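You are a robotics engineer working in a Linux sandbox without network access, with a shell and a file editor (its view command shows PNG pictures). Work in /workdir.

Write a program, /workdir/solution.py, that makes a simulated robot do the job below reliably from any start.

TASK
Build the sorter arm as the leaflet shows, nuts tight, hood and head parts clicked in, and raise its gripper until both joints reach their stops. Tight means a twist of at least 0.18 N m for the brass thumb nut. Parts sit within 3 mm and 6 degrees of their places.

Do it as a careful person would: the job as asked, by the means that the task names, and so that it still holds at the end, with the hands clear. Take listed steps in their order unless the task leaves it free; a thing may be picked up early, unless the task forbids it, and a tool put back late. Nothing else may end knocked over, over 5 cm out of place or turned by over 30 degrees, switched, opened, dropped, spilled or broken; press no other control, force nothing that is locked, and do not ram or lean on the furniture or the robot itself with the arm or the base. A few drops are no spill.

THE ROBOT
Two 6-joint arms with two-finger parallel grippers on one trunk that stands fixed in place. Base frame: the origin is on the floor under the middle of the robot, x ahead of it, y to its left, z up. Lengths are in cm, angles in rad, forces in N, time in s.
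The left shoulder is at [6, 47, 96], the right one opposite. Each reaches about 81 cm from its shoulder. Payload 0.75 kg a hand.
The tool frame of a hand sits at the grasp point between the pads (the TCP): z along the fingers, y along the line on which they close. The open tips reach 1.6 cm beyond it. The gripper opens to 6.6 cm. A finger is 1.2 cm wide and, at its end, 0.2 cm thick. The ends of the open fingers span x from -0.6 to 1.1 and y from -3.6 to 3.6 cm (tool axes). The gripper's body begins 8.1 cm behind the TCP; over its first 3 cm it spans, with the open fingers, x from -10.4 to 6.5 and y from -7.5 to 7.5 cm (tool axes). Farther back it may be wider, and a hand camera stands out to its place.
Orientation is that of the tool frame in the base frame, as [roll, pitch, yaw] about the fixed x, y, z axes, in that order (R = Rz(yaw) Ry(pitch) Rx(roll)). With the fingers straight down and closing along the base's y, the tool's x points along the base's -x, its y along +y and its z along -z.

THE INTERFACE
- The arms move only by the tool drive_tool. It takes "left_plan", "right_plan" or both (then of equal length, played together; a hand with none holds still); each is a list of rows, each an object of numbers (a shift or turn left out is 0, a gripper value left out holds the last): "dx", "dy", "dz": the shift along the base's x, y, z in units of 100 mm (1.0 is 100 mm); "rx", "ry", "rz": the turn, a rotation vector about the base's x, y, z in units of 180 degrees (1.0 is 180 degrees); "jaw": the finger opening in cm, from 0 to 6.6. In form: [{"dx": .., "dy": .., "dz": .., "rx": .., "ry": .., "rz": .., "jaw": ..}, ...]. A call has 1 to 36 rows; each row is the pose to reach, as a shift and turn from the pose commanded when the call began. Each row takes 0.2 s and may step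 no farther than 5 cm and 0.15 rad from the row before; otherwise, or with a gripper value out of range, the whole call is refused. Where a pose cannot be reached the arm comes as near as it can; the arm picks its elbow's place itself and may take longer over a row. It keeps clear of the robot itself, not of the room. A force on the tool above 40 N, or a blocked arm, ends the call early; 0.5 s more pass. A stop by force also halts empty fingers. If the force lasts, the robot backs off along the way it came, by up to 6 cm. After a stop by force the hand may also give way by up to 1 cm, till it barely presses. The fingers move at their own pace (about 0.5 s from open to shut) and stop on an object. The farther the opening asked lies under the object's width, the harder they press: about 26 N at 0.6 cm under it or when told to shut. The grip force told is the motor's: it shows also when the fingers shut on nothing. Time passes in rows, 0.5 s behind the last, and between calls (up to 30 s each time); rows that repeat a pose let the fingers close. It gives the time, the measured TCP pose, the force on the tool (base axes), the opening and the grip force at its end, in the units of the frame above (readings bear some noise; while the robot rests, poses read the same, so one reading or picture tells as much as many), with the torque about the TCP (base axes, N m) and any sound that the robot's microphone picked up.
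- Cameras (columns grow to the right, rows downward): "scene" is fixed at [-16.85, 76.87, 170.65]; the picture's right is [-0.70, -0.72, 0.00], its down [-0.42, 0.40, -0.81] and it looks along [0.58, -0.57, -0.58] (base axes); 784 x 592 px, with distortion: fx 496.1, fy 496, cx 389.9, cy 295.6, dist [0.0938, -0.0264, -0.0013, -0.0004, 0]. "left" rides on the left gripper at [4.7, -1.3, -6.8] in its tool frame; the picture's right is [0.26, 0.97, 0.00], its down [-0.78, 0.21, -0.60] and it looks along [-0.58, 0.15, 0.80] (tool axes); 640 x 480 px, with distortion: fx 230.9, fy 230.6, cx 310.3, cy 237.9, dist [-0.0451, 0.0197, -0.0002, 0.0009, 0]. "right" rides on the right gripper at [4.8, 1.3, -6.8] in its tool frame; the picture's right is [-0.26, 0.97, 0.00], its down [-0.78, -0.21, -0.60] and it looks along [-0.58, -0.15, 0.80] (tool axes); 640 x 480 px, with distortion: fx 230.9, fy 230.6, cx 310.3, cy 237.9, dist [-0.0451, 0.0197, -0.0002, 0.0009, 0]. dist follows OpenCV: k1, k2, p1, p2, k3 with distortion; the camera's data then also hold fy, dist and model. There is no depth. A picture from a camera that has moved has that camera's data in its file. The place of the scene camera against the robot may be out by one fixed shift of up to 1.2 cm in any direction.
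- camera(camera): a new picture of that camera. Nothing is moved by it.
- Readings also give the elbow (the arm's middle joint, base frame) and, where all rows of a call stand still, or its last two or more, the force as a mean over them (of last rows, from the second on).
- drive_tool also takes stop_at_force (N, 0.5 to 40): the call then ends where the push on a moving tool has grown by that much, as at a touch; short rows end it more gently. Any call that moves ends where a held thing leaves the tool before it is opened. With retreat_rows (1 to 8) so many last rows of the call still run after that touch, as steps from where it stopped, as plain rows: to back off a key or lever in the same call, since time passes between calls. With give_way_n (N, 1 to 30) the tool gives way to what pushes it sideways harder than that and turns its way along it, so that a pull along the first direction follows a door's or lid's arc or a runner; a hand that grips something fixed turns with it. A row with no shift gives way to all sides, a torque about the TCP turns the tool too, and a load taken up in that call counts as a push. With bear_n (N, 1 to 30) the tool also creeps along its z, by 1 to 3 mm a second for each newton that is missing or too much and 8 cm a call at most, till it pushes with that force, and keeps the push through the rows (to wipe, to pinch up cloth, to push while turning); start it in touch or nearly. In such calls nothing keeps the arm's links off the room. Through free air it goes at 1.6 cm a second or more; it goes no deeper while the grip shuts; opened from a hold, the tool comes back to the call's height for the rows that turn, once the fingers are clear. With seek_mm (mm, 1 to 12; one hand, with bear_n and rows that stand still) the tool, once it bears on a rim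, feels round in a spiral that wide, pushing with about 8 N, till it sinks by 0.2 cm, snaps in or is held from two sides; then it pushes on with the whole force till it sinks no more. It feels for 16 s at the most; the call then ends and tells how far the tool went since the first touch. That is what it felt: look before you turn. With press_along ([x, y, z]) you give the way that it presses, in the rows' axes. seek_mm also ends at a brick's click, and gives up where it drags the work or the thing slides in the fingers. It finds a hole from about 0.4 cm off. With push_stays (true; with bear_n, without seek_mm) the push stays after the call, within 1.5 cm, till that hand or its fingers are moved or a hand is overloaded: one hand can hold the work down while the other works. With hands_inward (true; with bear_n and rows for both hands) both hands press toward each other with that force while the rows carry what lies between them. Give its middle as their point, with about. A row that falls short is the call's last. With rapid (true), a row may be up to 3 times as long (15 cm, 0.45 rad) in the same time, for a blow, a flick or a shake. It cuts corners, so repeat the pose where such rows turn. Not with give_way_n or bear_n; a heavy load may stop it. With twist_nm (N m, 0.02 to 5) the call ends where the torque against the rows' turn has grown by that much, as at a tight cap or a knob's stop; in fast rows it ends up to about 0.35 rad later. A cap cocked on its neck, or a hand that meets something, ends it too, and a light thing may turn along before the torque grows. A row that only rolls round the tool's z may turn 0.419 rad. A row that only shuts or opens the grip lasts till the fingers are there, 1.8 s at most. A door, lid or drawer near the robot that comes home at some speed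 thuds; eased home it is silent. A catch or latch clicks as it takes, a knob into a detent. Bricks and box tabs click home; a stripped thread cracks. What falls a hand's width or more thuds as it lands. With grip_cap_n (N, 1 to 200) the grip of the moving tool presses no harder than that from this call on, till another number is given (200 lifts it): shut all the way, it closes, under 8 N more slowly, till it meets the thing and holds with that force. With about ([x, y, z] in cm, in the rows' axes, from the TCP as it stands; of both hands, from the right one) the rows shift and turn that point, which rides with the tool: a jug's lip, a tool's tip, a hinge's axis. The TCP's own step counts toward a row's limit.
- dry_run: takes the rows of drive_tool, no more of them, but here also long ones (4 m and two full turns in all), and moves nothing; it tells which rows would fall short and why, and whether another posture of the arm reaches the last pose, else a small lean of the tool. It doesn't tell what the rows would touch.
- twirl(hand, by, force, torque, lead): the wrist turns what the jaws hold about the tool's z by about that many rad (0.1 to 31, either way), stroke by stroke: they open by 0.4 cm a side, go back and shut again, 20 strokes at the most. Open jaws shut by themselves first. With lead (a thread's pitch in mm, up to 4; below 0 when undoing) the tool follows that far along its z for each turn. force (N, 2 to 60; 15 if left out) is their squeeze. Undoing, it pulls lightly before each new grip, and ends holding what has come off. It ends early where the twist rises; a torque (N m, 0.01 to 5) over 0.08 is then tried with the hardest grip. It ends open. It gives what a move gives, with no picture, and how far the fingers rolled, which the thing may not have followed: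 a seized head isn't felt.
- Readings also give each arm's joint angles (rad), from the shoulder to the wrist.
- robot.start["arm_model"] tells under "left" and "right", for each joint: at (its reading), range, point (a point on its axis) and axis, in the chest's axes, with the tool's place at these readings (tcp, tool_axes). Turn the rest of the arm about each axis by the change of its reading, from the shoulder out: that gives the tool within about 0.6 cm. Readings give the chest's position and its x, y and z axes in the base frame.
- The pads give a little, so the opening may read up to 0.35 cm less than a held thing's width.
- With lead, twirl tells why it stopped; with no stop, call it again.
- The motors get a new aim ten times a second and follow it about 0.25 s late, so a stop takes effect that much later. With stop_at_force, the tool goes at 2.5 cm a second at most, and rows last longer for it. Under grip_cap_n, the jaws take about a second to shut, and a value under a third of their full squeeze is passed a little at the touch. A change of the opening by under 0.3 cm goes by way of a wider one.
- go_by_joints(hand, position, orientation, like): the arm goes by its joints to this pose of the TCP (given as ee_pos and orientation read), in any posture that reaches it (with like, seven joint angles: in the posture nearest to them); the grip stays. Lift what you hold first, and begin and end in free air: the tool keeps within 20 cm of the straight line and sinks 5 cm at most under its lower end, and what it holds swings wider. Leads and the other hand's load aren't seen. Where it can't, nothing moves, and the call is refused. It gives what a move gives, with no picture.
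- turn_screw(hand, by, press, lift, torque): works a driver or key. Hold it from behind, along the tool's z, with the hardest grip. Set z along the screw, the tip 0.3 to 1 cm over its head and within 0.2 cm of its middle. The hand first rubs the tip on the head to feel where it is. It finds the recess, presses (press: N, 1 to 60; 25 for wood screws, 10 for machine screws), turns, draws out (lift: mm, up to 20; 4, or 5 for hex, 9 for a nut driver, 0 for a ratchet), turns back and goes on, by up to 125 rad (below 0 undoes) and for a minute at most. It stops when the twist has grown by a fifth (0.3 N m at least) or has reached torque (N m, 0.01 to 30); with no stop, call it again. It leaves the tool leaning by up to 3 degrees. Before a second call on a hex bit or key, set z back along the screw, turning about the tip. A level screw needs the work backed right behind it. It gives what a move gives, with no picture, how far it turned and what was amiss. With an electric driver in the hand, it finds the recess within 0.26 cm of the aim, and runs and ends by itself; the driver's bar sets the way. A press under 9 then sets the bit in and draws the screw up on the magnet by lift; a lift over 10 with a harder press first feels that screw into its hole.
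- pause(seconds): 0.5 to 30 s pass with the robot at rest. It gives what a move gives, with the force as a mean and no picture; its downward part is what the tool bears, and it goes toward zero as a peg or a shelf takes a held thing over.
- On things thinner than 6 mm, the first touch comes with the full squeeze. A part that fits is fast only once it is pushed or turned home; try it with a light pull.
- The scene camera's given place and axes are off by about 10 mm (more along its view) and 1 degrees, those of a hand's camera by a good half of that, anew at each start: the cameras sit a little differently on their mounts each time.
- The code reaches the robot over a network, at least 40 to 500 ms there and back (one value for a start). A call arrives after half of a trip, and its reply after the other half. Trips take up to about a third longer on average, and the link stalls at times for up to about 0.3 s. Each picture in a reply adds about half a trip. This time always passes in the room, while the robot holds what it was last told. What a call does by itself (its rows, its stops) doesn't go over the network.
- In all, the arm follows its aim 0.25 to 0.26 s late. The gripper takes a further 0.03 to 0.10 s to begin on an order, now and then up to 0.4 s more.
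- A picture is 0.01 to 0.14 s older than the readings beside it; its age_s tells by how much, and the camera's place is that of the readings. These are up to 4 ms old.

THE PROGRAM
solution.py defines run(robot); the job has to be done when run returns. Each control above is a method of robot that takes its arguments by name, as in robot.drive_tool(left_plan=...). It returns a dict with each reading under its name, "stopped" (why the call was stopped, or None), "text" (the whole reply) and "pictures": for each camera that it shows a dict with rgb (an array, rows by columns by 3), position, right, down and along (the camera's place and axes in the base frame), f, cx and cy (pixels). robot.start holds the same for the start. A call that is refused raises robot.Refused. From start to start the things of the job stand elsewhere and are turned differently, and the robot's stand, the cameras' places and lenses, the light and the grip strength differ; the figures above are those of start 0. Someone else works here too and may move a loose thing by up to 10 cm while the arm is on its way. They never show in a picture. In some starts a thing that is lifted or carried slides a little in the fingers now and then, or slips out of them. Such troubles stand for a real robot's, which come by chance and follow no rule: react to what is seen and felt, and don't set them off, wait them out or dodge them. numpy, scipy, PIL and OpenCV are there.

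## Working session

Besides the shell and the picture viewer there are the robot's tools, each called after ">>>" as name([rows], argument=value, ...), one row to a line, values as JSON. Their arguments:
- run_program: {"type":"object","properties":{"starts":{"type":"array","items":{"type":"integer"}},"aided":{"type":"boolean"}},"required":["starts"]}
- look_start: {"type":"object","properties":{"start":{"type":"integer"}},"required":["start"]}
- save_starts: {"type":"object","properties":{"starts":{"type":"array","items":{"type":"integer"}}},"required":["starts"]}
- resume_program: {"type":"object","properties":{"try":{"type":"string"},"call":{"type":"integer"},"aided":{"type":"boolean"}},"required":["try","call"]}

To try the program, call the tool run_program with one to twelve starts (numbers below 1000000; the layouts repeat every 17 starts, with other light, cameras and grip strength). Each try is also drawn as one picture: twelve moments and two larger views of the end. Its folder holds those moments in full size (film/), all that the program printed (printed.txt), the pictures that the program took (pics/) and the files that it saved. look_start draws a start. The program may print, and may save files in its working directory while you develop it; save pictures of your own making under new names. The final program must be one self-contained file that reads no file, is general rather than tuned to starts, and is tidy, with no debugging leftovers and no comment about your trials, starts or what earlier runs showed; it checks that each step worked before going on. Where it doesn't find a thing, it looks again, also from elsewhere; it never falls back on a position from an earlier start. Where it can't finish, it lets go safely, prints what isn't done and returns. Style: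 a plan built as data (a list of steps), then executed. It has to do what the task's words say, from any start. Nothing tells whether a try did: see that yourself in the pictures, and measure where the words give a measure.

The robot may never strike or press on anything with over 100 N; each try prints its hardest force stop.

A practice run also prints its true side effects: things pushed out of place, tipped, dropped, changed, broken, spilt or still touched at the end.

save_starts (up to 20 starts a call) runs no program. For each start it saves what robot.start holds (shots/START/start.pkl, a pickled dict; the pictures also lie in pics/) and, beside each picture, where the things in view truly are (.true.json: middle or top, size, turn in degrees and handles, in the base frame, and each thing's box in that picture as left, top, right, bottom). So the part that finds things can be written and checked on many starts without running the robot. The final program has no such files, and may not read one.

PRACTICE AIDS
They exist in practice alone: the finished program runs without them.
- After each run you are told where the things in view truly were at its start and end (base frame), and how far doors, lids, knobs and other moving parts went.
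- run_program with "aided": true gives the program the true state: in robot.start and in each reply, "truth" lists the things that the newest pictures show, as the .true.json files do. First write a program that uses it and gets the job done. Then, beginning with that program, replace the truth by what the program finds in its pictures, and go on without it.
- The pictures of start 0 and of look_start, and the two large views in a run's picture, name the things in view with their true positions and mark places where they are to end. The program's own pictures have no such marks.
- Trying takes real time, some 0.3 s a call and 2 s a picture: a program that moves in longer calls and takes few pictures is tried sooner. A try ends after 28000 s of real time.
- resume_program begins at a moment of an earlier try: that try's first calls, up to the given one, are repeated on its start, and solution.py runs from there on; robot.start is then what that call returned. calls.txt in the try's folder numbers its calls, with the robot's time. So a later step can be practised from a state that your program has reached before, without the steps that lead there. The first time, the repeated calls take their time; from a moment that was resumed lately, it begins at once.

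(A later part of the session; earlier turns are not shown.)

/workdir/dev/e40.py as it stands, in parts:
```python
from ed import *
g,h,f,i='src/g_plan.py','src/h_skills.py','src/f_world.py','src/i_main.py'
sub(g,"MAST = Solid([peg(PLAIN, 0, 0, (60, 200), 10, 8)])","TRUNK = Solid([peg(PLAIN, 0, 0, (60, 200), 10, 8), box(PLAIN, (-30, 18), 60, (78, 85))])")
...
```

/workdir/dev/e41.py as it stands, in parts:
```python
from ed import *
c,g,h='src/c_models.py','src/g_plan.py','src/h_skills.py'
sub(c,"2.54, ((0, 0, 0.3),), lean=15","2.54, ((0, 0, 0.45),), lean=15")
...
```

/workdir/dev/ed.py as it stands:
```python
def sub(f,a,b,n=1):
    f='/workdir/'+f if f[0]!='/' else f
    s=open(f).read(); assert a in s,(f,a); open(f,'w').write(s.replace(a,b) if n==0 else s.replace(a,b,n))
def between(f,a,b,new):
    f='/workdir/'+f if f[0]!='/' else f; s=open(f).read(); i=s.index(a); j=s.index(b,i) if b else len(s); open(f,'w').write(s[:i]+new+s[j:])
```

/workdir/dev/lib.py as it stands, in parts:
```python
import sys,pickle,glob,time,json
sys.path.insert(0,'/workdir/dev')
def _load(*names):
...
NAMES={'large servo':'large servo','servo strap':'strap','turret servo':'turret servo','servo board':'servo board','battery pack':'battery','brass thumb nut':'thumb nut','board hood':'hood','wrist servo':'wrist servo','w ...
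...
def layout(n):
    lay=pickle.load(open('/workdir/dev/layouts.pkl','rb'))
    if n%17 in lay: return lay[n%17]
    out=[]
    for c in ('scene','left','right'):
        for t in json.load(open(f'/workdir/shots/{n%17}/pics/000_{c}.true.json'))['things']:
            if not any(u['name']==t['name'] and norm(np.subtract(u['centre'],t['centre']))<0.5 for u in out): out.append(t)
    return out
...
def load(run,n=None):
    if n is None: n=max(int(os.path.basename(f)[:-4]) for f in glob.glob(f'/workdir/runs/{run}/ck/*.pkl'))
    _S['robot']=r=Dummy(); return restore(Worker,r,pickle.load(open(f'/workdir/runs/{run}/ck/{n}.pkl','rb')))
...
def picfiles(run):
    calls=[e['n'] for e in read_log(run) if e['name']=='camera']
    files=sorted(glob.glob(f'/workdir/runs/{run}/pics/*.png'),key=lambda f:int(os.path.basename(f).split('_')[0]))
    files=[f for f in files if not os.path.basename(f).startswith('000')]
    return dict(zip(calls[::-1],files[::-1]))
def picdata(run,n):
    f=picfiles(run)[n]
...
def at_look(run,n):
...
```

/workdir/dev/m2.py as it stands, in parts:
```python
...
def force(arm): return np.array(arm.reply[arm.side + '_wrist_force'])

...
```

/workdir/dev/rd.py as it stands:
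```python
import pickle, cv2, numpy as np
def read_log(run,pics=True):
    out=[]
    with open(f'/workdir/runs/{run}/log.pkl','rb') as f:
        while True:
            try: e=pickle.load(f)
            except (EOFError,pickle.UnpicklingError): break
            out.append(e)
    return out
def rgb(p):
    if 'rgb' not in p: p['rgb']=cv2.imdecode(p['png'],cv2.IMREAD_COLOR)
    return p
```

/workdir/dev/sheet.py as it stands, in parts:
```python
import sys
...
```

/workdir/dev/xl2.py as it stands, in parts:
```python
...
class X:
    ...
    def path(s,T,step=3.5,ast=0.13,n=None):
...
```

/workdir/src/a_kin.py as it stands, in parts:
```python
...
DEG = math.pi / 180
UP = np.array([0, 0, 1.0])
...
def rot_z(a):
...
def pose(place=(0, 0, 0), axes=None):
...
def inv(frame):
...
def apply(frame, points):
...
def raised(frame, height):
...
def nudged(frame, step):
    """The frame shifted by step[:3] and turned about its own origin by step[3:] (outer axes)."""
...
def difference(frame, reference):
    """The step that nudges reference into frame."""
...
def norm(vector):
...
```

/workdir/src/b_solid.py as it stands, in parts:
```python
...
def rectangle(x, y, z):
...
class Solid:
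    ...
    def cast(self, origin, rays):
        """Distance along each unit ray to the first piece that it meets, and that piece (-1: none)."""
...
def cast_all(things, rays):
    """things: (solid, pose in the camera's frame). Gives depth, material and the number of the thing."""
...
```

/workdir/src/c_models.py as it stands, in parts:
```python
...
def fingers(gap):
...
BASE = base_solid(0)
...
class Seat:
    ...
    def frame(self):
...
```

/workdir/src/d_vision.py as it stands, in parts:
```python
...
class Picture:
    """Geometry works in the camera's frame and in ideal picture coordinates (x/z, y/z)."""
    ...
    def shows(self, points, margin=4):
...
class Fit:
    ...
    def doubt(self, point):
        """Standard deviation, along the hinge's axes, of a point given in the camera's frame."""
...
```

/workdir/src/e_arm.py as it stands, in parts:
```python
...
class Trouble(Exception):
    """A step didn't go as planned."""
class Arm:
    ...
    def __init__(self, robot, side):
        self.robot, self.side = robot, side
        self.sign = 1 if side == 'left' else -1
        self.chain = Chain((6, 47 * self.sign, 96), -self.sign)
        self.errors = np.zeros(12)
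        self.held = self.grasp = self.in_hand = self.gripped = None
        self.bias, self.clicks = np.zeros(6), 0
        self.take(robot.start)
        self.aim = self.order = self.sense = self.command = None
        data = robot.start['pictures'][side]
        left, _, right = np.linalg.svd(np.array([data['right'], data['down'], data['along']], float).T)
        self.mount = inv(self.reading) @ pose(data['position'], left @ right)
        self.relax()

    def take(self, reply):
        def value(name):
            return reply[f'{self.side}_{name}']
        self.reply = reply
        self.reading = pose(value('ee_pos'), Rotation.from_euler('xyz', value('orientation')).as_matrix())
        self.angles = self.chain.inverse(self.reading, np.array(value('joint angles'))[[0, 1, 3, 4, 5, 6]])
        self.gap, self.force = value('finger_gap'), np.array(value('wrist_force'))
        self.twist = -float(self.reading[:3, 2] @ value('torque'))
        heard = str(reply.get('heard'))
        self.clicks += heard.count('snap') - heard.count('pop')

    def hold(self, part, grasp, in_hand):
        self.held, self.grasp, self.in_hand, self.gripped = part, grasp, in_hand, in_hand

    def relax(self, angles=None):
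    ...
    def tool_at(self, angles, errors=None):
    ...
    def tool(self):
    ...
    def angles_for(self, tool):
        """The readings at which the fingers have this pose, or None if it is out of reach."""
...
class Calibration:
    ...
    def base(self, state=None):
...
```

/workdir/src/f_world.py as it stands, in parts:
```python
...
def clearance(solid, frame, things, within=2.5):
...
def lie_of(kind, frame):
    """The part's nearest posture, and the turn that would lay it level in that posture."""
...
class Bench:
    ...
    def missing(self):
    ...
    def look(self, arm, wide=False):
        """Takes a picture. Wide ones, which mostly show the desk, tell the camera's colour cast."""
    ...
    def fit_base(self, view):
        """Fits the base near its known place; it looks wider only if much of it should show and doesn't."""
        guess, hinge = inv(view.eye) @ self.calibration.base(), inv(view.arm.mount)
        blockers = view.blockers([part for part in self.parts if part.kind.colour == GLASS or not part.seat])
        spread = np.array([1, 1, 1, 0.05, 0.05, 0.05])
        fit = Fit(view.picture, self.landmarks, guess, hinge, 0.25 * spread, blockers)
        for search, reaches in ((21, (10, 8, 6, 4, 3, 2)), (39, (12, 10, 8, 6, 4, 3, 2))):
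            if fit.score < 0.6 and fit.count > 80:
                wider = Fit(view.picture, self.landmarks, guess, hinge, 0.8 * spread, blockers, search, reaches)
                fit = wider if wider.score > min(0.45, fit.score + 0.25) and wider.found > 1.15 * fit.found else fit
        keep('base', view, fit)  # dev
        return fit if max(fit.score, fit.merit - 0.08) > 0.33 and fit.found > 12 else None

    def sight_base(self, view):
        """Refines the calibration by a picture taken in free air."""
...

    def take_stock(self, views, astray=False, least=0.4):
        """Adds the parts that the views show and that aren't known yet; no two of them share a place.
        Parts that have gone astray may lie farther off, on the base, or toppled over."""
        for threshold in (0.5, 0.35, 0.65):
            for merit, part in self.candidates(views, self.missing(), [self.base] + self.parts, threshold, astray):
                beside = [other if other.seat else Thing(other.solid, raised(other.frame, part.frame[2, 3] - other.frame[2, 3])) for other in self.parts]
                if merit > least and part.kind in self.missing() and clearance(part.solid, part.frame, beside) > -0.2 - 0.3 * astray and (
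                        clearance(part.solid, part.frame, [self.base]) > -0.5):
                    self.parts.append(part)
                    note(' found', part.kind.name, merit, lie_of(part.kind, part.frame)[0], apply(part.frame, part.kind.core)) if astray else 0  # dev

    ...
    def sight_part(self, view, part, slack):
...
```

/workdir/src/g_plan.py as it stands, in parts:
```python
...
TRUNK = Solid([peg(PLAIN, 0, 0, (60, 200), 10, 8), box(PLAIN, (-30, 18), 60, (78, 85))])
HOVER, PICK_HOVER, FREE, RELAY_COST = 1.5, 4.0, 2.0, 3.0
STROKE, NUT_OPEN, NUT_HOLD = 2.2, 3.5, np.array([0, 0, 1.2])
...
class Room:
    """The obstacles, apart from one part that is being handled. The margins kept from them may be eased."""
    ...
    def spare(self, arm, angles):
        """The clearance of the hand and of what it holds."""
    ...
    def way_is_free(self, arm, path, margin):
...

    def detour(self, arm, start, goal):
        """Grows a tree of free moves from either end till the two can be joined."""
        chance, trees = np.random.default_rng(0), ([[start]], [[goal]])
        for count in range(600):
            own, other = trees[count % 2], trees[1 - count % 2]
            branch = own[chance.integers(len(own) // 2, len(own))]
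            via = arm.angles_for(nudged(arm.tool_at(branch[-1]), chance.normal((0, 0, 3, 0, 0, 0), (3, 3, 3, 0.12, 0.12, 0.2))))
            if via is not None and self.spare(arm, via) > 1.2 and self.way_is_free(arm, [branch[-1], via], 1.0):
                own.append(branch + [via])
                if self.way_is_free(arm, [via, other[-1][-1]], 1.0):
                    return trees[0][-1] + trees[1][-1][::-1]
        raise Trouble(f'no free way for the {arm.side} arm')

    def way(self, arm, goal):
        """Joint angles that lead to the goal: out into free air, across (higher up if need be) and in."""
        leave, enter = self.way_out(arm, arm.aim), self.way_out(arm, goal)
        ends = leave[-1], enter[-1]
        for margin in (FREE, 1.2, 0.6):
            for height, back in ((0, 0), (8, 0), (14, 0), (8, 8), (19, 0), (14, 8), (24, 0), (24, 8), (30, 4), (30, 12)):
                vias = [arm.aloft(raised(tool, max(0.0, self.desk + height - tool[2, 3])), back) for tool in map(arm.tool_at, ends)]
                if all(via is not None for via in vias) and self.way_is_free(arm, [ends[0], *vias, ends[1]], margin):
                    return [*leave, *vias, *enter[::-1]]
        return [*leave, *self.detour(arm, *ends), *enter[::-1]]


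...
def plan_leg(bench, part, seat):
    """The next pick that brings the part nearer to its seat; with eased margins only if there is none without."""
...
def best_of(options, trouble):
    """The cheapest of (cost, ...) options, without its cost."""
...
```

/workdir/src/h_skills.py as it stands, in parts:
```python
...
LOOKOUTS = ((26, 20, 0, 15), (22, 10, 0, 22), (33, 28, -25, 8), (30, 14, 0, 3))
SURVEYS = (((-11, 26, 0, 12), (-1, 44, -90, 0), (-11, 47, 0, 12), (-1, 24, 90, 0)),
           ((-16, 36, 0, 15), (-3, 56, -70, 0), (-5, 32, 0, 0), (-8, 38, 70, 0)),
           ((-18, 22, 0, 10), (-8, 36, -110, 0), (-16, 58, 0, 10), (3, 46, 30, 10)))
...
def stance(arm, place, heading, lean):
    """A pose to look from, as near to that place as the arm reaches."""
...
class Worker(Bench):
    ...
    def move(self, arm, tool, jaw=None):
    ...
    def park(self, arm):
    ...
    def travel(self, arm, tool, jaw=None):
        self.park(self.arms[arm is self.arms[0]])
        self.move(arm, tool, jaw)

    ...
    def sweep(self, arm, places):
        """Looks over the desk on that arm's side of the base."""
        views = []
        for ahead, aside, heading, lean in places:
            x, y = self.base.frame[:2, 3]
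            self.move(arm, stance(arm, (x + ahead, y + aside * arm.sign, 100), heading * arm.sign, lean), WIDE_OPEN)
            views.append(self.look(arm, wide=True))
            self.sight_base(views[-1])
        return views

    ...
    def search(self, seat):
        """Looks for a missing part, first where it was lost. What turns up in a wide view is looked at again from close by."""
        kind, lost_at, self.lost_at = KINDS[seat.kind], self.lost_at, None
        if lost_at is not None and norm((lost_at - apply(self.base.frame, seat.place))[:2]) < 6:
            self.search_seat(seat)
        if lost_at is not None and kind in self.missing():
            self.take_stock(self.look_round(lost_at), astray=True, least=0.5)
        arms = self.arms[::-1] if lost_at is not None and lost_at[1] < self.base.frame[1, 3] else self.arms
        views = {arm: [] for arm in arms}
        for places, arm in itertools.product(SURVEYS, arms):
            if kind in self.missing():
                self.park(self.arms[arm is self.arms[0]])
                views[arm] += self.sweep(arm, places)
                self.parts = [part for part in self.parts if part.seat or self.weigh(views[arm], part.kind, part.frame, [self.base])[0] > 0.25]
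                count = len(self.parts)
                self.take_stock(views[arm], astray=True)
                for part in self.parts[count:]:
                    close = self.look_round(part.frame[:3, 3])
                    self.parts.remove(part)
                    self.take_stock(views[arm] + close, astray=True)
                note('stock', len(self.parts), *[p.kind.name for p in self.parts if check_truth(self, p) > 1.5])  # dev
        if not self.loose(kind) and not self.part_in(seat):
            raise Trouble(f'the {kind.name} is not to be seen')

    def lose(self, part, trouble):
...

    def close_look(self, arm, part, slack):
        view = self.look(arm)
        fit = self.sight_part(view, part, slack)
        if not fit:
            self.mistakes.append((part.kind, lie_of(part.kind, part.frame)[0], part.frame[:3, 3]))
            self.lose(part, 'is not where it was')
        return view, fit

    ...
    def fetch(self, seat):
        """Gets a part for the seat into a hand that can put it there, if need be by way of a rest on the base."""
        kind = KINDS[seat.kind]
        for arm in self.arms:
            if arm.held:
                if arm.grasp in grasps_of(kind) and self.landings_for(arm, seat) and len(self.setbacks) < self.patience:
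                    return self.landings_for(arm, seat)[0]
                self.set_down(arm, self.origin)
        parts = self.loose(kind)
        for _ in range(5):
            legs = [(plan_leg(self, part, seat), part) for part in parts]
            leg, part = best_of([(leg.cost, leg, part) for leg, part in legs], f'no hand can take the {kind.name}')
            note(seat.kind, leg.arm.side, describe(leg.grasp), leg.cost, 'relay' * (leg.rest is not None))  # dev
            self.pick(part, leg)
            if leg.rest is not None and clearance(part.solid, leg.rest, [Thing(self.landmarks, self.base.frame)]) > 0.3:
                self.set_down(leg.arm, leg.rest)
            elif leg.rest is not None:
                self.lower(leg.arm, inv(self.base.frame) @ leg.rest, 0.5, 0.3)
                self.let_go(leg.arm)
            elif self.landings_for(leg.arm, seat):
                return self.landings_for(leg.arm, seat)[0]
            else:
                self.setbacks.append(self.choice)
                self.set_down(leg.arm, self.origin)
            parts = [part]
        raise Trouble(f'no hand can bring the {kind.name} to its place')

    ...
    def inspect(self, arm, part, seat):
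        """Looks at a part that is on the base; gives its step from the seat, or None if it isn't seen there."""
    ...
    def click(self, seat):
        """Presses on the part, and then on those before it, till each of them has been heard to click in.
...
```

```bash
cd /workdir; cat > /tmp/e1.py <<'E'
import sys; sys.path.insert(0,'/workdir/dev')
from ed import *
between('src/g_plan.py','    def detour(self','    def way(self','''    def detour(self, arm, leave, enter):
        """Grows a tree of free moves from either of two ways out till the two can be joined."""
        trees = [[path[:k + 1] for k in range(len(path))] for path in (leave, enter)]
        for count in range(1500):
            own, other = trees[count % 2], trees[1 - count % 2]
            branch = own[CHANCE.integers(len(own) // 2 if count % 8 > 1 else 0, len(own))]
            step = CHANCE.choice((0.5, 1, 1)) * CHANCE.normal((0, 0, 3, 0, 0, 0), (3, 3, 3, 0.12, 0.12, 0.2))
            via = arm.angles_for(nudged(arm.tool_at(branch[-1]), step))
            if via is not None and self.spare(arm, via) > 1.2 and self.way_is_free(arm, [branch[-1], via], 1.0):
                own.append(branch + [via])
                if self.way_is_free(arm, [via, other[-1][-1]], 1.0):
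                    return trees[0][-1] + trees[1][-1][::-1]
        raise Trouble(f'no free way for the {arm.side} arm')

''')
sub('src/g_plan.py',"return [*leave, *self.detour(arm, *ends), *enter[::-1]]","return self.detour(arm, leave, enter)")
sub('src/g_plan.py',"HOVER, PICK_HOVER, FREE","CHANCE = np.random.default_rng(0)\nHOVER, PICK_HOVER, FREE")
sub('src/f_world.py',"        return fit if max(fit.score, fit.merit - 0.08) > 0.33 and fit.found > 12 else None",
"""        by_plain_edges = fit.merit > 0.8 and fit.agree.sum() > 30
        return fit if by_plain_edges or max(fit.score, fit.merit - 0.08) > 0.33 and fit.found > 12 else None""")
sub('src/e_arm.py',"self.bias, self.clicks = np.zeros(6), 0","self.bias, self.clicks, self.earlier_clicks = np.zeros(6), 0, 0")
sub('src/e_arm.py',"self.clicks += heard.count('snap') - heard.count('pop')","self.clicks += heard.count('snap') - heard.count('pop')\n        self.clicks = max(self.clicks, self.earlier_clicks) if self.held else self.clicks")
sub('src/e_arm.py',"""        self.held, self.grasp, self.in_hand, self.gripped = part, grasp, in_hand, in_hand
""",'''        """While a part is held, a pop can only undo that part's own click."""
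        self.held, self.grasp, self.in_hand, self.gripped = part, grasp, in_hand, in_hand
        self.earlier_clicks = self.clicks
''')
E
python /tmp/e1.py; cd dev; cat > t11.py <<'E'
from lib import *
b=load('033_start321',727)
arm=b.arms[1]
room=Room(b,arm.held)
home = stance(arm, (26, 40 * arm.sign, 106), 0, 0)
goal=arm.angles_for(home)
for k in range(6):
    t=time.time()
    try: p=room.way(arm,goal); print(len(p), round(time.time()-t,1), min(room.spare(arm,a) for a in p), sum(norm(arm.tool_at(a)[:3,3]-arm.tool_at(c)[:3,3]) for a,c in zip(p,p[1:])))
    except Trouble as e: print(e)
for n in (63,726):
    b,v=at_look('033_start321',n)
    f=b.fit_base(v); print(f and (f.merit,f.score,f.count,f.agree.sum(),f.step))
    before=b.base.frame.copy(); t0=v.arm.tool.copy()
    b.sight_base(v); print(difference(inv(b.base.frame)@v.arm.tool, inv(before)@t0))
E
timeout 550 python t11.py; grep -c pop ../runs/03[0-3]*/notes.txt | grep -v ':0'
```

```text
14 4.1 1.2629253153003543 116.05739390609314
21 8.0 1.2365693687123969 128.98373793438782
15 5.1 1.3485122168451589 110.30048859222228
14 8.8 1.2313531660651216 85.61906810772358
13 5.2 1.3067451424642695 90.71901619325325
13 2.0 1.3444873123893708 86.32355459121011
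(np.float64(0.9965537486393807), 0.0, np.int64(0), np.float64(61.587021665913724), array([ 0.07, -0.04,  0.14, -0.01,  0.  , -0.  ]))
[-0.1   0.07  0.05  0.   -0.    0.  ]
(np.float64(1.026218307319489), 0.0, np.int64(0), np.float64(30.17081823519298), array([ 0.05,  0.08,  0.07, -0.  ,  0.  ,  0.  ]))
[ 0.1   0.07  0.05  0.   -0.   -0.  ]
../runs/031_start217/notes.txt:1
../runs/032_start23/notes.txt:1
../runs/033_start322/notes.txt:1
```

```bash
cd /workdir; sed -i 's/fit.merit > 0.8 and fit.agree.sum() > 30/fit.merit > 0.8 and fit.agree.sum() > 20/' src/f_world.py; for r in 031_start217 032_start23 033_start322; do grep -n "pop" -B9 -A8 runs/$r/notes.txt | cut -c1-170; echo; done
```

```text
370-758  turn 0.77 0.21 60.17 -51.55
371-761  held 1.04 [-0.3 0.2 0.0|-0.0 -0.2 -0.1] 0.00
372-761 MARK 19 held
373-763   see 0.76 0.88 [-2.2 -2.4 22.0|-0.3 -0.0 0.3] T[-3.3 -2.0 21.0|t1 1.0] F-1
374-767   see 0.71 0.65 [-1.5 -0.8 12.6|0.2 0.1 0.5] T[-2.3 -1.0 10.0|t1 1.0] F1
375-769   touch 0.67 0.70 [-0.9 0.9 8.0|0.2 0.2 -0.1] T[-1.3 1.0 5.0|t1 0.0] F7
376-774   see 0.68 0.86 [0.9 -0.6 13.4|0.0 0.0 -0.2] T[0.3 -0.6 11.0|t1 0.0] F0
377-776    !  heard=snap
378-777   touch 0.64 0.86 [-0.7 0.5 2.6|0.4 0.3 0.1] T[-1.3 0.0 0.0|t0 0.0] F9
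379:778    !  heard=pop
380-781  done 0.91 [-0.7 0.4 3.3|-0.1 -0.1 0.0] T[-1.3 0.0 1.0|t0 0.0]
381-781 MARK 20 step
382-781 press claw right 0.06
383-785    !  heard=snap
384-785   push 0.40 [1.10 0.00 10.30] [0.8 0.2 0.2|-0.1 -0.0 -0.1]
385-786 MARK 21 step
386-786 lift right [-0.49 0.85 -0.17] -0.98
387-788  head 0.59 119.44 [0.00 0.63] [3.75 -17.58 7.48] sort [41.5, 11.1, 81.4] fore -0.0

148-387   touch 0.77 0.58 [1.4 2.6 4.6|0.0 0.1 -0.1] T[-4.1 3.0 7.0|t179 -180.0] F4
149-391   see 0.74 0.60 [-0.6 0.1 13.7|-0.2 -0.2 0.2] T[-6.7 0.6 16.0|t179 -180.0] F1
150-395   touch 0.75 0.58 [-0.4 0.4 1.0|0.1 0.0 0.1] T[-6.1 1.0 4.0|t179 -180.0] F8
151-396   push 0.40 [-5.00 -5.70 4.50] [0.4 0.4 1.2|0.0 -0.0 0.0]
152-397   push 0.80 [-4.60 -5.90 14.50] [0.7 0.4 0.8|0.2 -0.3 -0.1]
153-398   push 1.20 [-6.00 -9.40 16.50] [0.6 0.2 0.8|0.7 -0.5 -0.3]
154-399   push 1.60 [-7.10 -10.40 21.00] [0.7 0.5 0.7|0.8 -0.5 -0.1]
155-400   push 2.00 [-7.70 -9.80 21.80] [0.8 1.8 0.7|1.2 -0.7 -0.1]
156-401   push 2.40 [-6.90 -9.50 20.40] [0.6 3.8 0.3|1.5 -1.0 0.2]
157:402    !  heard=pop
158-402   push 2.80 [-6.70 -8.70 24.00] [0.4 6.3 -0.6|2.0 -1.2 0.3]
159-403   push 3.20 [-5.90 -7.50 25.10] [0.3 7.8 -1.0|2.3 -1.5 0.4]
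160-407  done 0.63 [4.3 0.7 2.8|1.5 4.3 -0.1] T[-1.1 0.0 2.0|t167 -180.0]
161-407 TROUBLE wc the wrist camera does not sit in its place
162-407 MARK 11 trouble
163-408 wrist camera right -0/-10 0.94 
164-410 TROUBLE wc the wrist camera lies tilted
165-410 MARK 11 trouble

471-875   push 2.00 [-8.90 -10.90 24.10] [0.7 1.3 -1.3|0.9 -0.8 0.4]
472-878   see 0.51 0.77 [3.0 -0.0 15.0|0.1 -3.2 0.2] T[1.0 -0.7 14.0|t6 0.0] F3
473-881   see 0.58 0.72 [0.7 -0.1 13.8|-0.1 -0.3 0.1] T[-0.0 -0.7 12.0|t5 0.0] F4
474-885   touch 0.81 0.96 [-0.1 0.2 0.1|0.4 1.1 -0.3] T[-0.8 0.2 0.0|t0 0.0] F12
475-886   push 0.40 [-3.70 -5.20 3.80] [0.6 0.3 0.4|0.3 -0.2 -0.2]
476-887   push 0.80 [-4.30 -7.00 10.60] [0.7 0.3 0.2|0.5 -0.3 -0.2]
477-888   push 1.20 [-4.20 -6.60 17.30] [0.8 0.4 0.1|0.5 -0.4 -0.2]
478-889   push 1.60 [-4.30 -8.40 19.90] [0.9 0.5 -0.0|0.8 -0.6 -0.2]
479-890   push 2.00 [-7.80 -11.50 25.40] [1.2 0.5 -0.3|0.9 -0.8 -0.2]
480:892    !  heard=pop
481-893   see 0.58 0.74 [0.6 0.3 15.2|0.7 -0.3 -0.3] T[-0.4 -0.9 14.0|t4 0.0] F2
482-896    !  heard=snap
483-898   touch 0.81 0.92 [-0.5 0.3 0.6|0.5 0.9 -0.3] T[-1.8 0.2 0.0|t2 0.0] F15
484-899   push 0.40 [-5.20 -7.50 5.60] [0.6 0.7 0.8|0.4 -0.1 -0.1]
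485-900   push 0.80 [-3.90 -5.70 13.40] [0.7 0.8 0.7|0.4 -0.1 -0.1]
486-901   push 1.20 [-3.70 -6.80 18.50] [0.8 0.8 0.7|0.5 -0.3 -0.2]
487-902   push 1.60 [-7.10 -10.20 21.50] [0.6 0.8 0.4|0.7 -0.4 -0.1]
488-903   push 2.00 [-7.50 -13.30 26.00] [0.7 0.9 0.2|0.8 -0.5 -0.1]
```

```bash
cd /workdir; grep -n "heard\|press\|TROUBLE\|MARK.*step" runs/032_start23/notes.txt | cut -c1-150; sed -n 900,960p /dev/null; grep -n "heard\|press\|TROUBLE\|MARK.*step" runs/033_start322/notes.txt | tail -32 | cut -c1-150; cd dev; python - <<'E'
from lib import *
for e in read_log('033_start322'):
    if 883<=e['n']<=886 or e['n']==892: print(e['n'],e['name'],e['r'].get('t'),repr(e['r']['text'][-300:]) if e['name']=='camera' or e['n']==892 else '', e['r'].get('right_wrist_force'), e['r'].get('left_wrist_force'))
E
```

```text
1:6 MARK 1 step
3:22 MARK 2 step
10:40 MARK 3 step
38:114 MARK 4 step
40:117 TROUBLE drop the battery is not where it was
47:137 MARK 5 step
63:186 MARK 6 step
64:186 MARK 7 step
72:210 MARK 8 step
79:227 MARK 9 step
98:275    !  heard=snap
101:280 MARK 10 step
108:298 MARK 11 step
157:402    !  heard=pop
161:407 TROUBLE wc the wrist camera does not sit in its place
164:410 TROUBLE wc the wrist camera lies tilted
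167:413 TROUBLE wc the wrist camera lies tilted
193:466 TROUBLE wc the wrist camera does not sit in its place
197:471 TROUBLE wc it lies the other way round
234:546 TROUBLE wc the wrist camera does not sit in its place
237:549 TROUBLE wc the right arm does not reach
244:558 TROUBLE wc the fingers did not close on the wrist camera
63:166 MARK 6 step
72:189 MARK 7 step
81:212 MARK 8 step
102:245 MARK 9 step
279:543 MARK 10 step
299:575 MARK 11 step
425:771 MARK 12 step
436:796 MARK 13 step
445:825 MARK 14 step
446:825 press hood left 19.99
447:830    !  heard=snap
449:831 MARK 15 step
480:892    !  heard=pop
482:896    !  heard=snap
491:908 MARK 16 step
492:908 press wrist servo right 0.04
498:917 press hood left 19.94
504:928 TROUBLE wrist servo clicked in the wrist servo does not click in
506:929 press wrist servo right 0.16
512:940 press hood right 19.91
520:953 TROUBLE wrist servo clicked in the wrist servo does not click in
528:967 TROUBLE wrist servo clicked in the base is not where it was
536:985    !  heard=snap
539:991 MARK 17 step
550:1014    !  heard=snap
553:1018 MARK 18 step
554:1018 MARK 19 step
565:1041    !  heard=snap
568:1046 MARK 20 step
569:1046 MARK 21 step
579:1062 MARK 22 step
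580:1063 MARK 23 step
883 drive_tool 1438.2  [-1.3, -3.5, 3.9] [0.3, 0.6, -0.1]
884 drive_tool 1439.3  [-1.6, -3.0, 12.3] [-0.4, -0.4, -0.1]
885 camera None 'taken' None None
886 drive_tool 1440.8  [-3.7, -5.2, 3.8] [-0.3, -0.6, 0.4]
892 drive_tool 1448.1 "ipper_force: 22.9\nright_joint angles: [0.894, 0.613, 0.0, 1.243, 0.112, 1.211, -0.744]\nright_elbow: [19.91, -29.66, 117.35]\nright joints allow a turn about the tool's z of: [3.665, -2.269]\nchest position: [-0.0, -0.02, 96.01]\nchest axes: [[1.0, 0.0, 0.0], [0.0, 1.0, 0.0], [0.0, 0.0, 1.0]]\nheard: pop" [2.6, 1.3, 1.5] [0.6, 0.0, -1.2]
```

```bash
cd /workdir; cat > /tmp/e2.py <<'E'
import sys; sys.path.insert(0,'/workdir/dev')
from ed import *
sub('src/e_arm.py',"""        heard = str(reply.get('heard'))
        self.clicks += heard.count('snap') - heard.count('pop')
        self.clicks = max(self.clicks, self.earlier_clicks) if self.held else self.clicks
""",'''        self.listen(str(reply.get('heard')))

    def listen(self, heard):
        """Counts the clicks that still hold. A held part that pops without a push may have clicked unheard."""
        unheard = self.held and self.clicks <= self.earlier_clicks and self.force[2] < 6
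        self.clicks += heard.count('snap') - (0 if unheard else heard.count('pop'))
''')
sub('src/e_arm.py','''        """While a part is held, a pop can only undo that part's own click."""\n''','')
E
python /tmp/e2.py; cd dev; cat t9.py | head -40; cat > t12.py <<'E'
from lib import *
import matplotlib
E
python -c "import matplotlib" ; python - <<'E'
from lib import *
for n in range(17):
    L=layout(n); B=[t for t in L if t['name']=='sorter arm base'][0]
    c=np.array(B['centre'][:2])
    P=np.array([np.array(t['centre'][:2])-c for t in L if t['name'] in NAMES])
    print(n,c,round(B['yaw']),P.min(0),P.max(0), 'mid:',[ (NAMES[t['name']][:6],*np.round(np.array(t['centre'][:2])-c).astype(int).tolist()) for t in L if t['name'] in NAMES and abs(t['centre'][1]-c[1])<20])
E
```

```text
from t6 import *
ORDER=[TURRET_POCKET,BATTERY_BAY]+SEATS[2:]
for n in map(int,sys.argv[1:]):
    b=bench_of(n); t0=time.time(); print(n,end=' ')
    for seat in ORDER:
        k=KINDS[seat.kind]; P=b.loose(k); s=seat.kind[:2]+seat.kind[-2:]
        if not P: print(s,'absent',end=' | '); continue
        p=P[0]
        try:
            for i in range(3):
                t=time.time(); l,p=best_of([(l.cost,l,p) for l,p in [(plan_leg(b,p,seat),p) for p in P]],'none'); P=[p]; s+=f' {l.arm.side[0]}{describe(l.grasp)}={l.cost:.1f}'+(f'[{time.time()-t:.0f}s]' if time.time()-t>8 else '')
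                if l.rest is None: break
                p.frame=l.rest; r=inv(b.base.frame)@l.rest; s+=f'>({r[0,3]:.0f},{r[1,3]:.0f})'
            p.frame=b.base.frame@seat.frame; p.seat=seat
            if seat.threaded: a,ax,_=plan_spin(b,p); s+=f' spin {a.side[0]}{tilt_of(pose(axes=ax@DOWN))/DEG:.0f}'
            if seat.clicks: a,g=plan_press(b,p); s+=f' press {a.side[0]}{tilt_of(g@pose(axes=DOWN))/DEG:.0f}'
        except Trouble as e: s+=' FAIL '+str(e)
        print(s,end=' | '); p.frame=b.base.frame@seat.frame; p.seat=seat
    try:
        a,ax=plan_lift(b); print('lift',a.side[0],ax[:,2],ax[2,1].round(),end=' ')
    except Trouble as e: print('FAIL',e)
    print(f'{time.time()-t0:.0f}s')
0 [51.5 11. ] -90 [ -8.4 -53.4] [ 7.7 50.9] mid: []
1 [51.5  6.1] -90 [-12.6 -52.5] [ 7.2 48.5] mid: []
2 [43.3 -3.5] -90 [ -9.9 -56.9] [11.7 44. ] mid: []
3 [46.5  6.1] -90 [-14.3 -53.6] [ 7.6 42.1] mid: [('thumb ', -14, 18), ('wrist ', -13, 6)]
4 [41.5  6. ] -90 [ -8.2 -55.1] [ 7.1 43.3] mid: []
5 [51.5  1. ] -90 [-12.7 -55.3] [ 6.5 42.9] mid: [('thumb ', -13, 17)]
6 [41.5 11.1] -90 [ -9.  -55.4] [11.2 46.9] mid: []
7 [41.5  6. ] -90 [ -7.2 -56.5] [ 8.4 43. ] mid: []
8 [46.5 11. ] -90 [-11.8 -53.4] [ 7.6 38.5] mid: []
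9 [41.5  1.1] -90 [-14.  -57.2] [ 7.6 38.8] mid: [('thumb ', -14, -2)]
10 [46.5  6. ] -90 [-13.3 -55. ] [ 8.8 40.3] mid: []
11 [51.5  1.1] -90 [ -7.2 -56.7] [ 7.6 52.7] mid: []
12 [41.5 -4. ] -90 [-12.8 -53.8] [ 7.6 43. ] mid: []
13 [41.5 11. ] -90 [-12.8 -53.9] [ 7.2 40.1] mid: [('thumb ', -13, 4)]
14 [41.5 11.1] -90 [-12.6 -54.8] [ 7.7 39.3] mid: []
15 [35.4  5.2] 83 [ -6.9 -53.1] [ 9.  48.5] mid: []
16 [36.5  6.1] -90 [-13.  -56.5] [ 7.6 50.1] mid: []Traceback (most recent call last):
  File "<string>", line 1, in <module>
    import matplotlib
ModuleNotFoundError: No module named 'matplotlib'
```

```bash
cd /workdir/dev; cat > t12.py <<'E'
from lib import *
b=load('033_start321',22)
pic=Picture(picdata('033_start321',sorted(picfiles('033_start321'))[3]),None)
def cover(bx,by,places):
    base=pose((bx,by,75.6),rot_z(-90*DEG))
    X,Y=np.meshgrid(np.arange(20,-21,-2.5),np.arange(60,-61,-2.0),indexing='ij')
    P=np.c_[X.ravel()+bx,Y.ravel()+by,np.full(X.size,76.0)]; n=np.zeros(len(P),int)
    for arm in b.arms:
        for ahead,aside,heading,lean in places:
            tool=stance(arm,(bx+ahead,by+aside*arm.sign,100),heading*arm.sign,lean)
            eye=tool@arm.mount; Q=apply(inv(eye),P)
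            ok=pic.shows(Q)&(norm(Q,axis=1)<42)
            d,m,w=cast_all([(fingers(6.6),inv(arm.mount)),(BASE,inv(eye)@base)],Q/norm(Q,axis=1)[:,None])
            n+=ok&~(d<norm(Q,axis=1))
    for x,row in zip(X[:,0],n.reshape(X.shape)): print(f'{x:6.1f} '+''.join('.123456789'[min(v,9)] for v in row))
for bx,by in ((41.5,1.1),(51.5,11)):
    cover(bx,by,SURVEYS[0]); print(); cover(bx,by,((-15,7,0,0),)+SURVEYS[0]); print('--')
E
python t12.py
```

```text
Traceback (most recent call last):
  File "/workdir/dev/t12.py", line 17, in <module>
    cover(bx,by,SURVEYS[0]); print(); cover(bx,by,((-15,7,0,0),)+SURVEYS[0]); print('--')
    ~~~~~^^^^^^^^^^^^^^^^^^
  File "/workdir/dev/t12.py", line 12, in cover
    ok=pic.shows(Q)&(norm(Q,axis=1)<42)
                     ~~~~^^^^^^^^^^
TypeError: norm() got an unexpected keyword argument 'axis'
```

```bash
cd /workdir/dev; sed -i 's/norm(Q,axis=1)/np.linalg.norm(Q,axis=1)/g' t12.py; grep -n "def cast" -A16 ../src/b_solid.py | head -50; python t12.py
```

```text
84:    def cast(self, origin, rays):
85-        """Distance along each unit ray to the first piece that it meets, and that piece (-1: none)."""
86-        depth, piece = np.full(len(rays), np.inf), np.full(len(rays), -1)
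87-        to = self.middles - origin
88-        along = rays @ to.T
89-        near = (to * to).sum(1) - along * np.abs(along) < self.radii ** 2
90-        for index in np.flatnonzero(near.any(0)):
91-            chosen = np.flatnonzero(near[:, index])
92-            normals, offsets = self.planes(index)
93-            rate = normals @ rays[chosen].T
94-            reach = (offsets - normals @ origin)[:, None] / np.where(rate == 0, 1e-12, rate)
95-            enter = np.where(rate < 0, reach, 0).max(0)
96-            hit = (enter < np.where(rate >= 0, reach, np.inf).min(0)) & (enter < depth[chosen])
97-            depth[chosen[hit]], piece[chosen[hit]] = enter[hit], index
98-        return depth, piece
99-
100-    def distance(self, points, within=3.0):
--
133:def cast_all(things, rays):
134-    """things: (solid, pose in the camera's frame). Gives depth, material and the number of the thing."""
135-    depth, material, which = np.full(len(rays), np.inf), np.zeros(len(rays), int), np.full(len(rays), -1)
136-    for number, (solid, frame) in enumerate(things):
137-        reach, piece = solid.cast(inv(frame)[:3, 3], rays @ frame[:3, :3])
138-        nearer = reach < depth
139-        depth[nearer], material[nearer], which[nearer] = reach[nearer], solid.materials[piece[nearer]], number
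140-    return depth, material, which
  20.0 111111111111221111111...................11111111221111111111.
  17.5 .111111111112211111111..................11111111211111111111.
  15.0 .111111111111211111111..................11122222211111111111.
  12.5 .111111111111222221111.................12223332211222222111..
  10.0 ..222222332223333332221................122333333212222222221.
   7.5 112222233344333333322...................233344422233332222211
   5.0 112222234444444443332...................233444444444432222111
   2.5 111222244444444444332...................234444444444443222111
   0.0 111222344444444444432...................344444444444444222111
  -2.5 111223344444444444442...................444444444444443321111
  -5.0 111133344444444444443...................444444444444443321111
  -7.5 111133344444444444443...................344444444444443331111
 -10.0 111133334444444444422222211111..11112222233333334444443321111
 -12.5 11122333444444322332222221..........1222222222244444433321111
 -15.0 11122333343333222222211111..........1111122222233333333322111
 -17.5 11122322222223321111111111.........11111111111333332222122111
 -20.0 1..11122222112211111111111.........111111111112111122221.....

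  20.0 111111111111221111111...................11111111221111111111.
  17.5 .111111111112211111111..................11111111211111111111.
  15.0 .111111111111211111111..................11122222211111111111.
  12.5 .111111111111222221111.................12223332211222222111..
  10.0 ..222222332223333332221................122333333212222222221.
   7.5 112222233344333333322...................233344422233332222211
   5.0 112222234444444443332...................333444444444432222111
   2.5 111222244444444444343...................344444444444443222111
   0.0 111222344444444444433...................455544444444444222111
  -2.5 111223344444444444443...................555444444444443321111
  -5.0 111133344444444555544...................555445444444443321111
  -7.5 111133344444444555555...................455555444444443331111
 -10.0 1111333344444455555444444333332233334444444444434444443321111
 -12.5 1112233344444443344444444322222222223444433333344444433321111
 -15.0 1112233334333433333443333322222222223333333333333333333322111
 -17.5 1112232222222443222233333322222222233333332222433332222122111
 -20.0 1..11122222113322222222233222222222333222222223211122221.....
--
  20.0 111111111111221111111.....................111111222111111111.
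  17.5 .111111111112211111111...................1111111222111111111.
  15.0 .111111111111211111111...................1122222221111111111.
  12.5 .111111111111222221111..................2223332222222222111..
  10.0 ..222222332223333332221.................22333333312222222221.
   7.5 112222233344333333322...................233344433232222222211
   5.0 112222234444444443332...................233444443333433222111
   2.5 111222244444444444332...................234444444444443222111
   0.0 111222344444444444432...................344444444444444222111
  -2.5 111223344444444444442...................444444444444444321111
  -5.0 111133344444444444443...................444444444444444321111
  -7.5 111133344444444444443...................344444444444444331111
 -10.0 111133334444444444422222211111..11111222233333334444444321111
 -12.5 11122333444444322332222221...........222222222244444443321111
 -15.0 11122333343333222222211111...........111122222233333443322111
 -17.5 11122322222223321111111111..........1111111111333333322122111
 -20.0 1..11122222112211111111111..........11111111112222232221.....

  20.0 111111111111221111111.....................111111222111111111.
  17.5 .111111111112211111111...................1111111222111111111.
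  15.0 .111111111111211111111...................1122222221111111111.
  12.5 .111111111111222221111..................2223332222222222111..
  10.0 ..222222332223333332221.................22333333312222222221.
   7.5 112222233344333333322...................233344433232222222211
   5.0 112222234444444443332...................233444443333433222111
   2.5 111222244444444444343...................345444444444443222111
   0.0 111222344444444444433...................455554444444444222111
  -2.5 111223344444444444443...................555555444444444321111
  -5.0 111133344444444555544...................555554444444444321111
  -7.5 111133344444444555554...................455554444444444331111
 -10.0 1111333344444455555333344333332233333444444444445444444321111
 -12.5 1112233344444443344333444322222222222444433333355444443321111
 -15.0 1112233334333433333332333322222222222333333333344433443322111
 -17.5 1112232222222443222223333322222222223333332222444433322122111
 -20.0 1..11122222113322222223333222222222233222222223333232221.....
--
```

```bash
cd /workdir/dev; grep -n "found\|stock\|TROUBLE" ../runs/033_start315/notes.txt | head -12; python - <<'E'
from lib import *
b=load('033_start315')
for p in b.parts:
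    if not p.seat:
        print(p.kind.name,p.astray,apply(inv(b.base.frame),apply(p.frame,p.kind.core)), apply(p.frame,p.solid.corners)[:,2].min()-b.desk, clearance(p.solid,p.frame,[b.base]+[q for q in b.parts if q is not p]), clearance(p.solid,raised(p.frame,-0.8),[b.base]+[q for q in b.parts if q is not p]))
E
```

```text
2:22 stock 12 strap
3:38 stock 12 strap
34:115 TROUBLE large servo 1 in its cradle the large servo lies tilted
48:140 TROUBLE large servo 2 in its cradle the large servo lies tilted
51:145 TROUBLE large servo 2 in its cradle the large servo is not where it was
53:152  found large servo 0.88 Posture(heading=0.0, tilt=0.0, pinches=()) [38.72 27.27 76.56]
54:152  found thumb nut 0.52 Posture(heading=0, tilt=90, pinches=((2.54, (0, 0, 0.85), 0.2),)) [42.64 -13.50 80.46]
177:381 TROUBLE thumb nut 2 on its stud no hand can take the thumb nut
179:382 TROUBLE thumb nut 2 on its stud no hand can take the thumb nut
181:383 TROUBLE thumb nut 2 on its stud no hand can take the thumb nut
183:384 TROUBLE thumb nut 2 on its stud no hand can take the thumb nut
185:385 TROUBLE thumb nut 2 on its stud no hand can take the thumb nut
hood False [37.13  6.38  1.65] -0.26402142390442407 2.5 2.5
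claw False [41.87 -2.56  1.93] 0.45445651576103785 2.5 2.5
wrist servo False [53.59  0.81  0.91] 0.08994866969095483 2.5 2.5
wrist camera False [57.26  6.48  2.93] 0.23208815515022252 2.5 2.5
servo board False [25.4   3.06  1.22] 0.6776567012789059 2.5 2.5
thumb nut True [14.56  1.54  5.7 ] 4.152409883460265 -0.3769622010987561 -0.37310710784202783
```

```bash
cd /workdir; cat > /tmp/e3.py <<'E'
import sys; sys.path.insert(0,'/workdir/dev')
from ed import *
sub('src/f_world.py','''    def take_stock(self''','''    def has_footing(self, part):
        """Whether the desk, a tray or the base is close under the part, and the part isn't inside the base."""
        core, lowest = apply(part.frame, part.kind.core), apply(part.frame, part.solid.corners)[:, 2].min()
        span = 0.45 * part.kind.radius * np.array([-1, 1])
        spots = apply(inv(self.base.frame), core + np.r_[rectangle(span, span, 0), [(0, 0, 0)]])
        on_base = any(0 < self.landmarks.cast(spot, -UP[None])[0][0] < core[2] - lowest + 1.0 for spot in spots)
        return (on_base or lowest < self.desk + 1.6) and clearance(part.solid, part.frame, [self.base]) > -0.5

    def take_stock(self''')
sub('src/f_world.py','''                if merit > least and part.kind in self.missing() and clearance(part.solid, part.frame, beside) > -0.2 - 0.3 * astray and (
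                        clearance(part.solid, part.frame, [self.base]) > -0.5):
''','''                apart = clearance(part.solid, part.frame, beside) > -0.2 - 0.3 * astray
                if merit > least and part.kind in self.missing() and apart and self.has_footing(part):
''')
sub('src/h_skills.py','''SURVEYS = (((-11, 26, 0, 12), (-1, 44, -90, 0), (-11, 47, 0, 12), (-1, 24, 90, 0)),
           ((-16, 36, 0, 15), (-3, 56, -70, 0), (-5, 32, 0, 0), (-8, 38, 70, 0)),''','''SURVEYS = (((-15, 7, 0, 0), (-11, 26, 0, 12), (-1, 44, -90, 0), (-11, 47, 0, 12), (-1, 24, 90, 0)),
           ((-16, 10, -35, 0), (-16, 36, 0, 15), (-3, 56, -70, 0), (-5, 32, 0, 0), (-8, 38, 70, 0)),''')
sub('src/h_skills.py','''            self.move(arm, stance(arm, (x + ahead''','''            self.travel(arm, stance(arm, (x + ahead''')
sub('src/h_skills.py','''                self.park(self.arms[arm is self.arms[0]])
                views[arm] +=''','''                views[arm] +=''')
sub('src/h_skills.py','''    def close_look(self, arm, part, slack):
        view = self.look(arm)
        fit = self.sight_part(view, part, slack)
        if not fit:
            self.mistakes.append((part.kind, lie_of(part.kind, part.frame)[0], part.frame[:3, 3]))
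            self.lose(part, 'is not where it was')
''','''    def doubt(self, part, trouble):
        """Gives up a part's supposed pose, which will count for less in the next search."""
        self.mistakes.append((part.kind, lie_of(part.kind, part.frame)[0], part.frame[:3, 3]))
        self.lose(part, trouble)

    def close_look(self, arm, part, slack):
        view = self.look(arm)
        fit = self.sight_part(view, part, slack)
        if not fit:
            self.doubt(part, 'is not where it was')
''')
sub('src/h_skills.py','''            legs = [(plan_leg(self, part, seat), part) for part in parts]
            leg, part = best_of([(leg.cost, leg, part) for leg, part in legs], f'no hand can take the {kind.name}')
''','''            leg, part = min(((plan_leg(self, part, seat), part) for part in parts), key=lambda each: each[0].cost)
            if leg.cost == math.inf:
                self.doubt(part, 'lies where no hand can take it')
''')
E
python /tmp/e3.py; cd dev; python - <<'E'
from lib import *
b=load('033_start315')
for p in b.parts:
    if not p.seat: print(p.kind.name,b.has_footing(p))
print(inspect.getsource(rectangle) if 0 else '')
E
grep -n "def rectangle" -A4 ../src/*.py; grep -n "def is_filled" -A8 ../src/h_skills.py
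```

```text
hood True
claw True
wrist servo True
wrist camera True
servo board True
thumb nut False

../src/b_solid.py:8:def rectangle(x, y, z):
../src/b_solid.py-9-    return np.array([(x[0], y[0], z), (x[1], y[0], z), (x[1], y[1], z), (x[0], y[1], z)], float)
../src/b_solid.py-10-
../src/b_solid.py-11-
../src/b_solid.py-12-def box(material, x, y, z):
311:    def is_filled(self, seat):
312-        """Whether a part sits there, once any missing part of that kind has been looked for."""
313-        if not self.part_in(seat) and KINDS[seat.kind] in self.missing():
314-            self.search(seat)
315-        return self.part_in(seat) is not None
316-
317-    def landings_for(self, arm, seat):
318-        """The ways into the seat with the part held as it is; with eased margins only if there are none without."""
319-        grasp = replace(arm.grasp, tool=inv(arm.in_hand))
```

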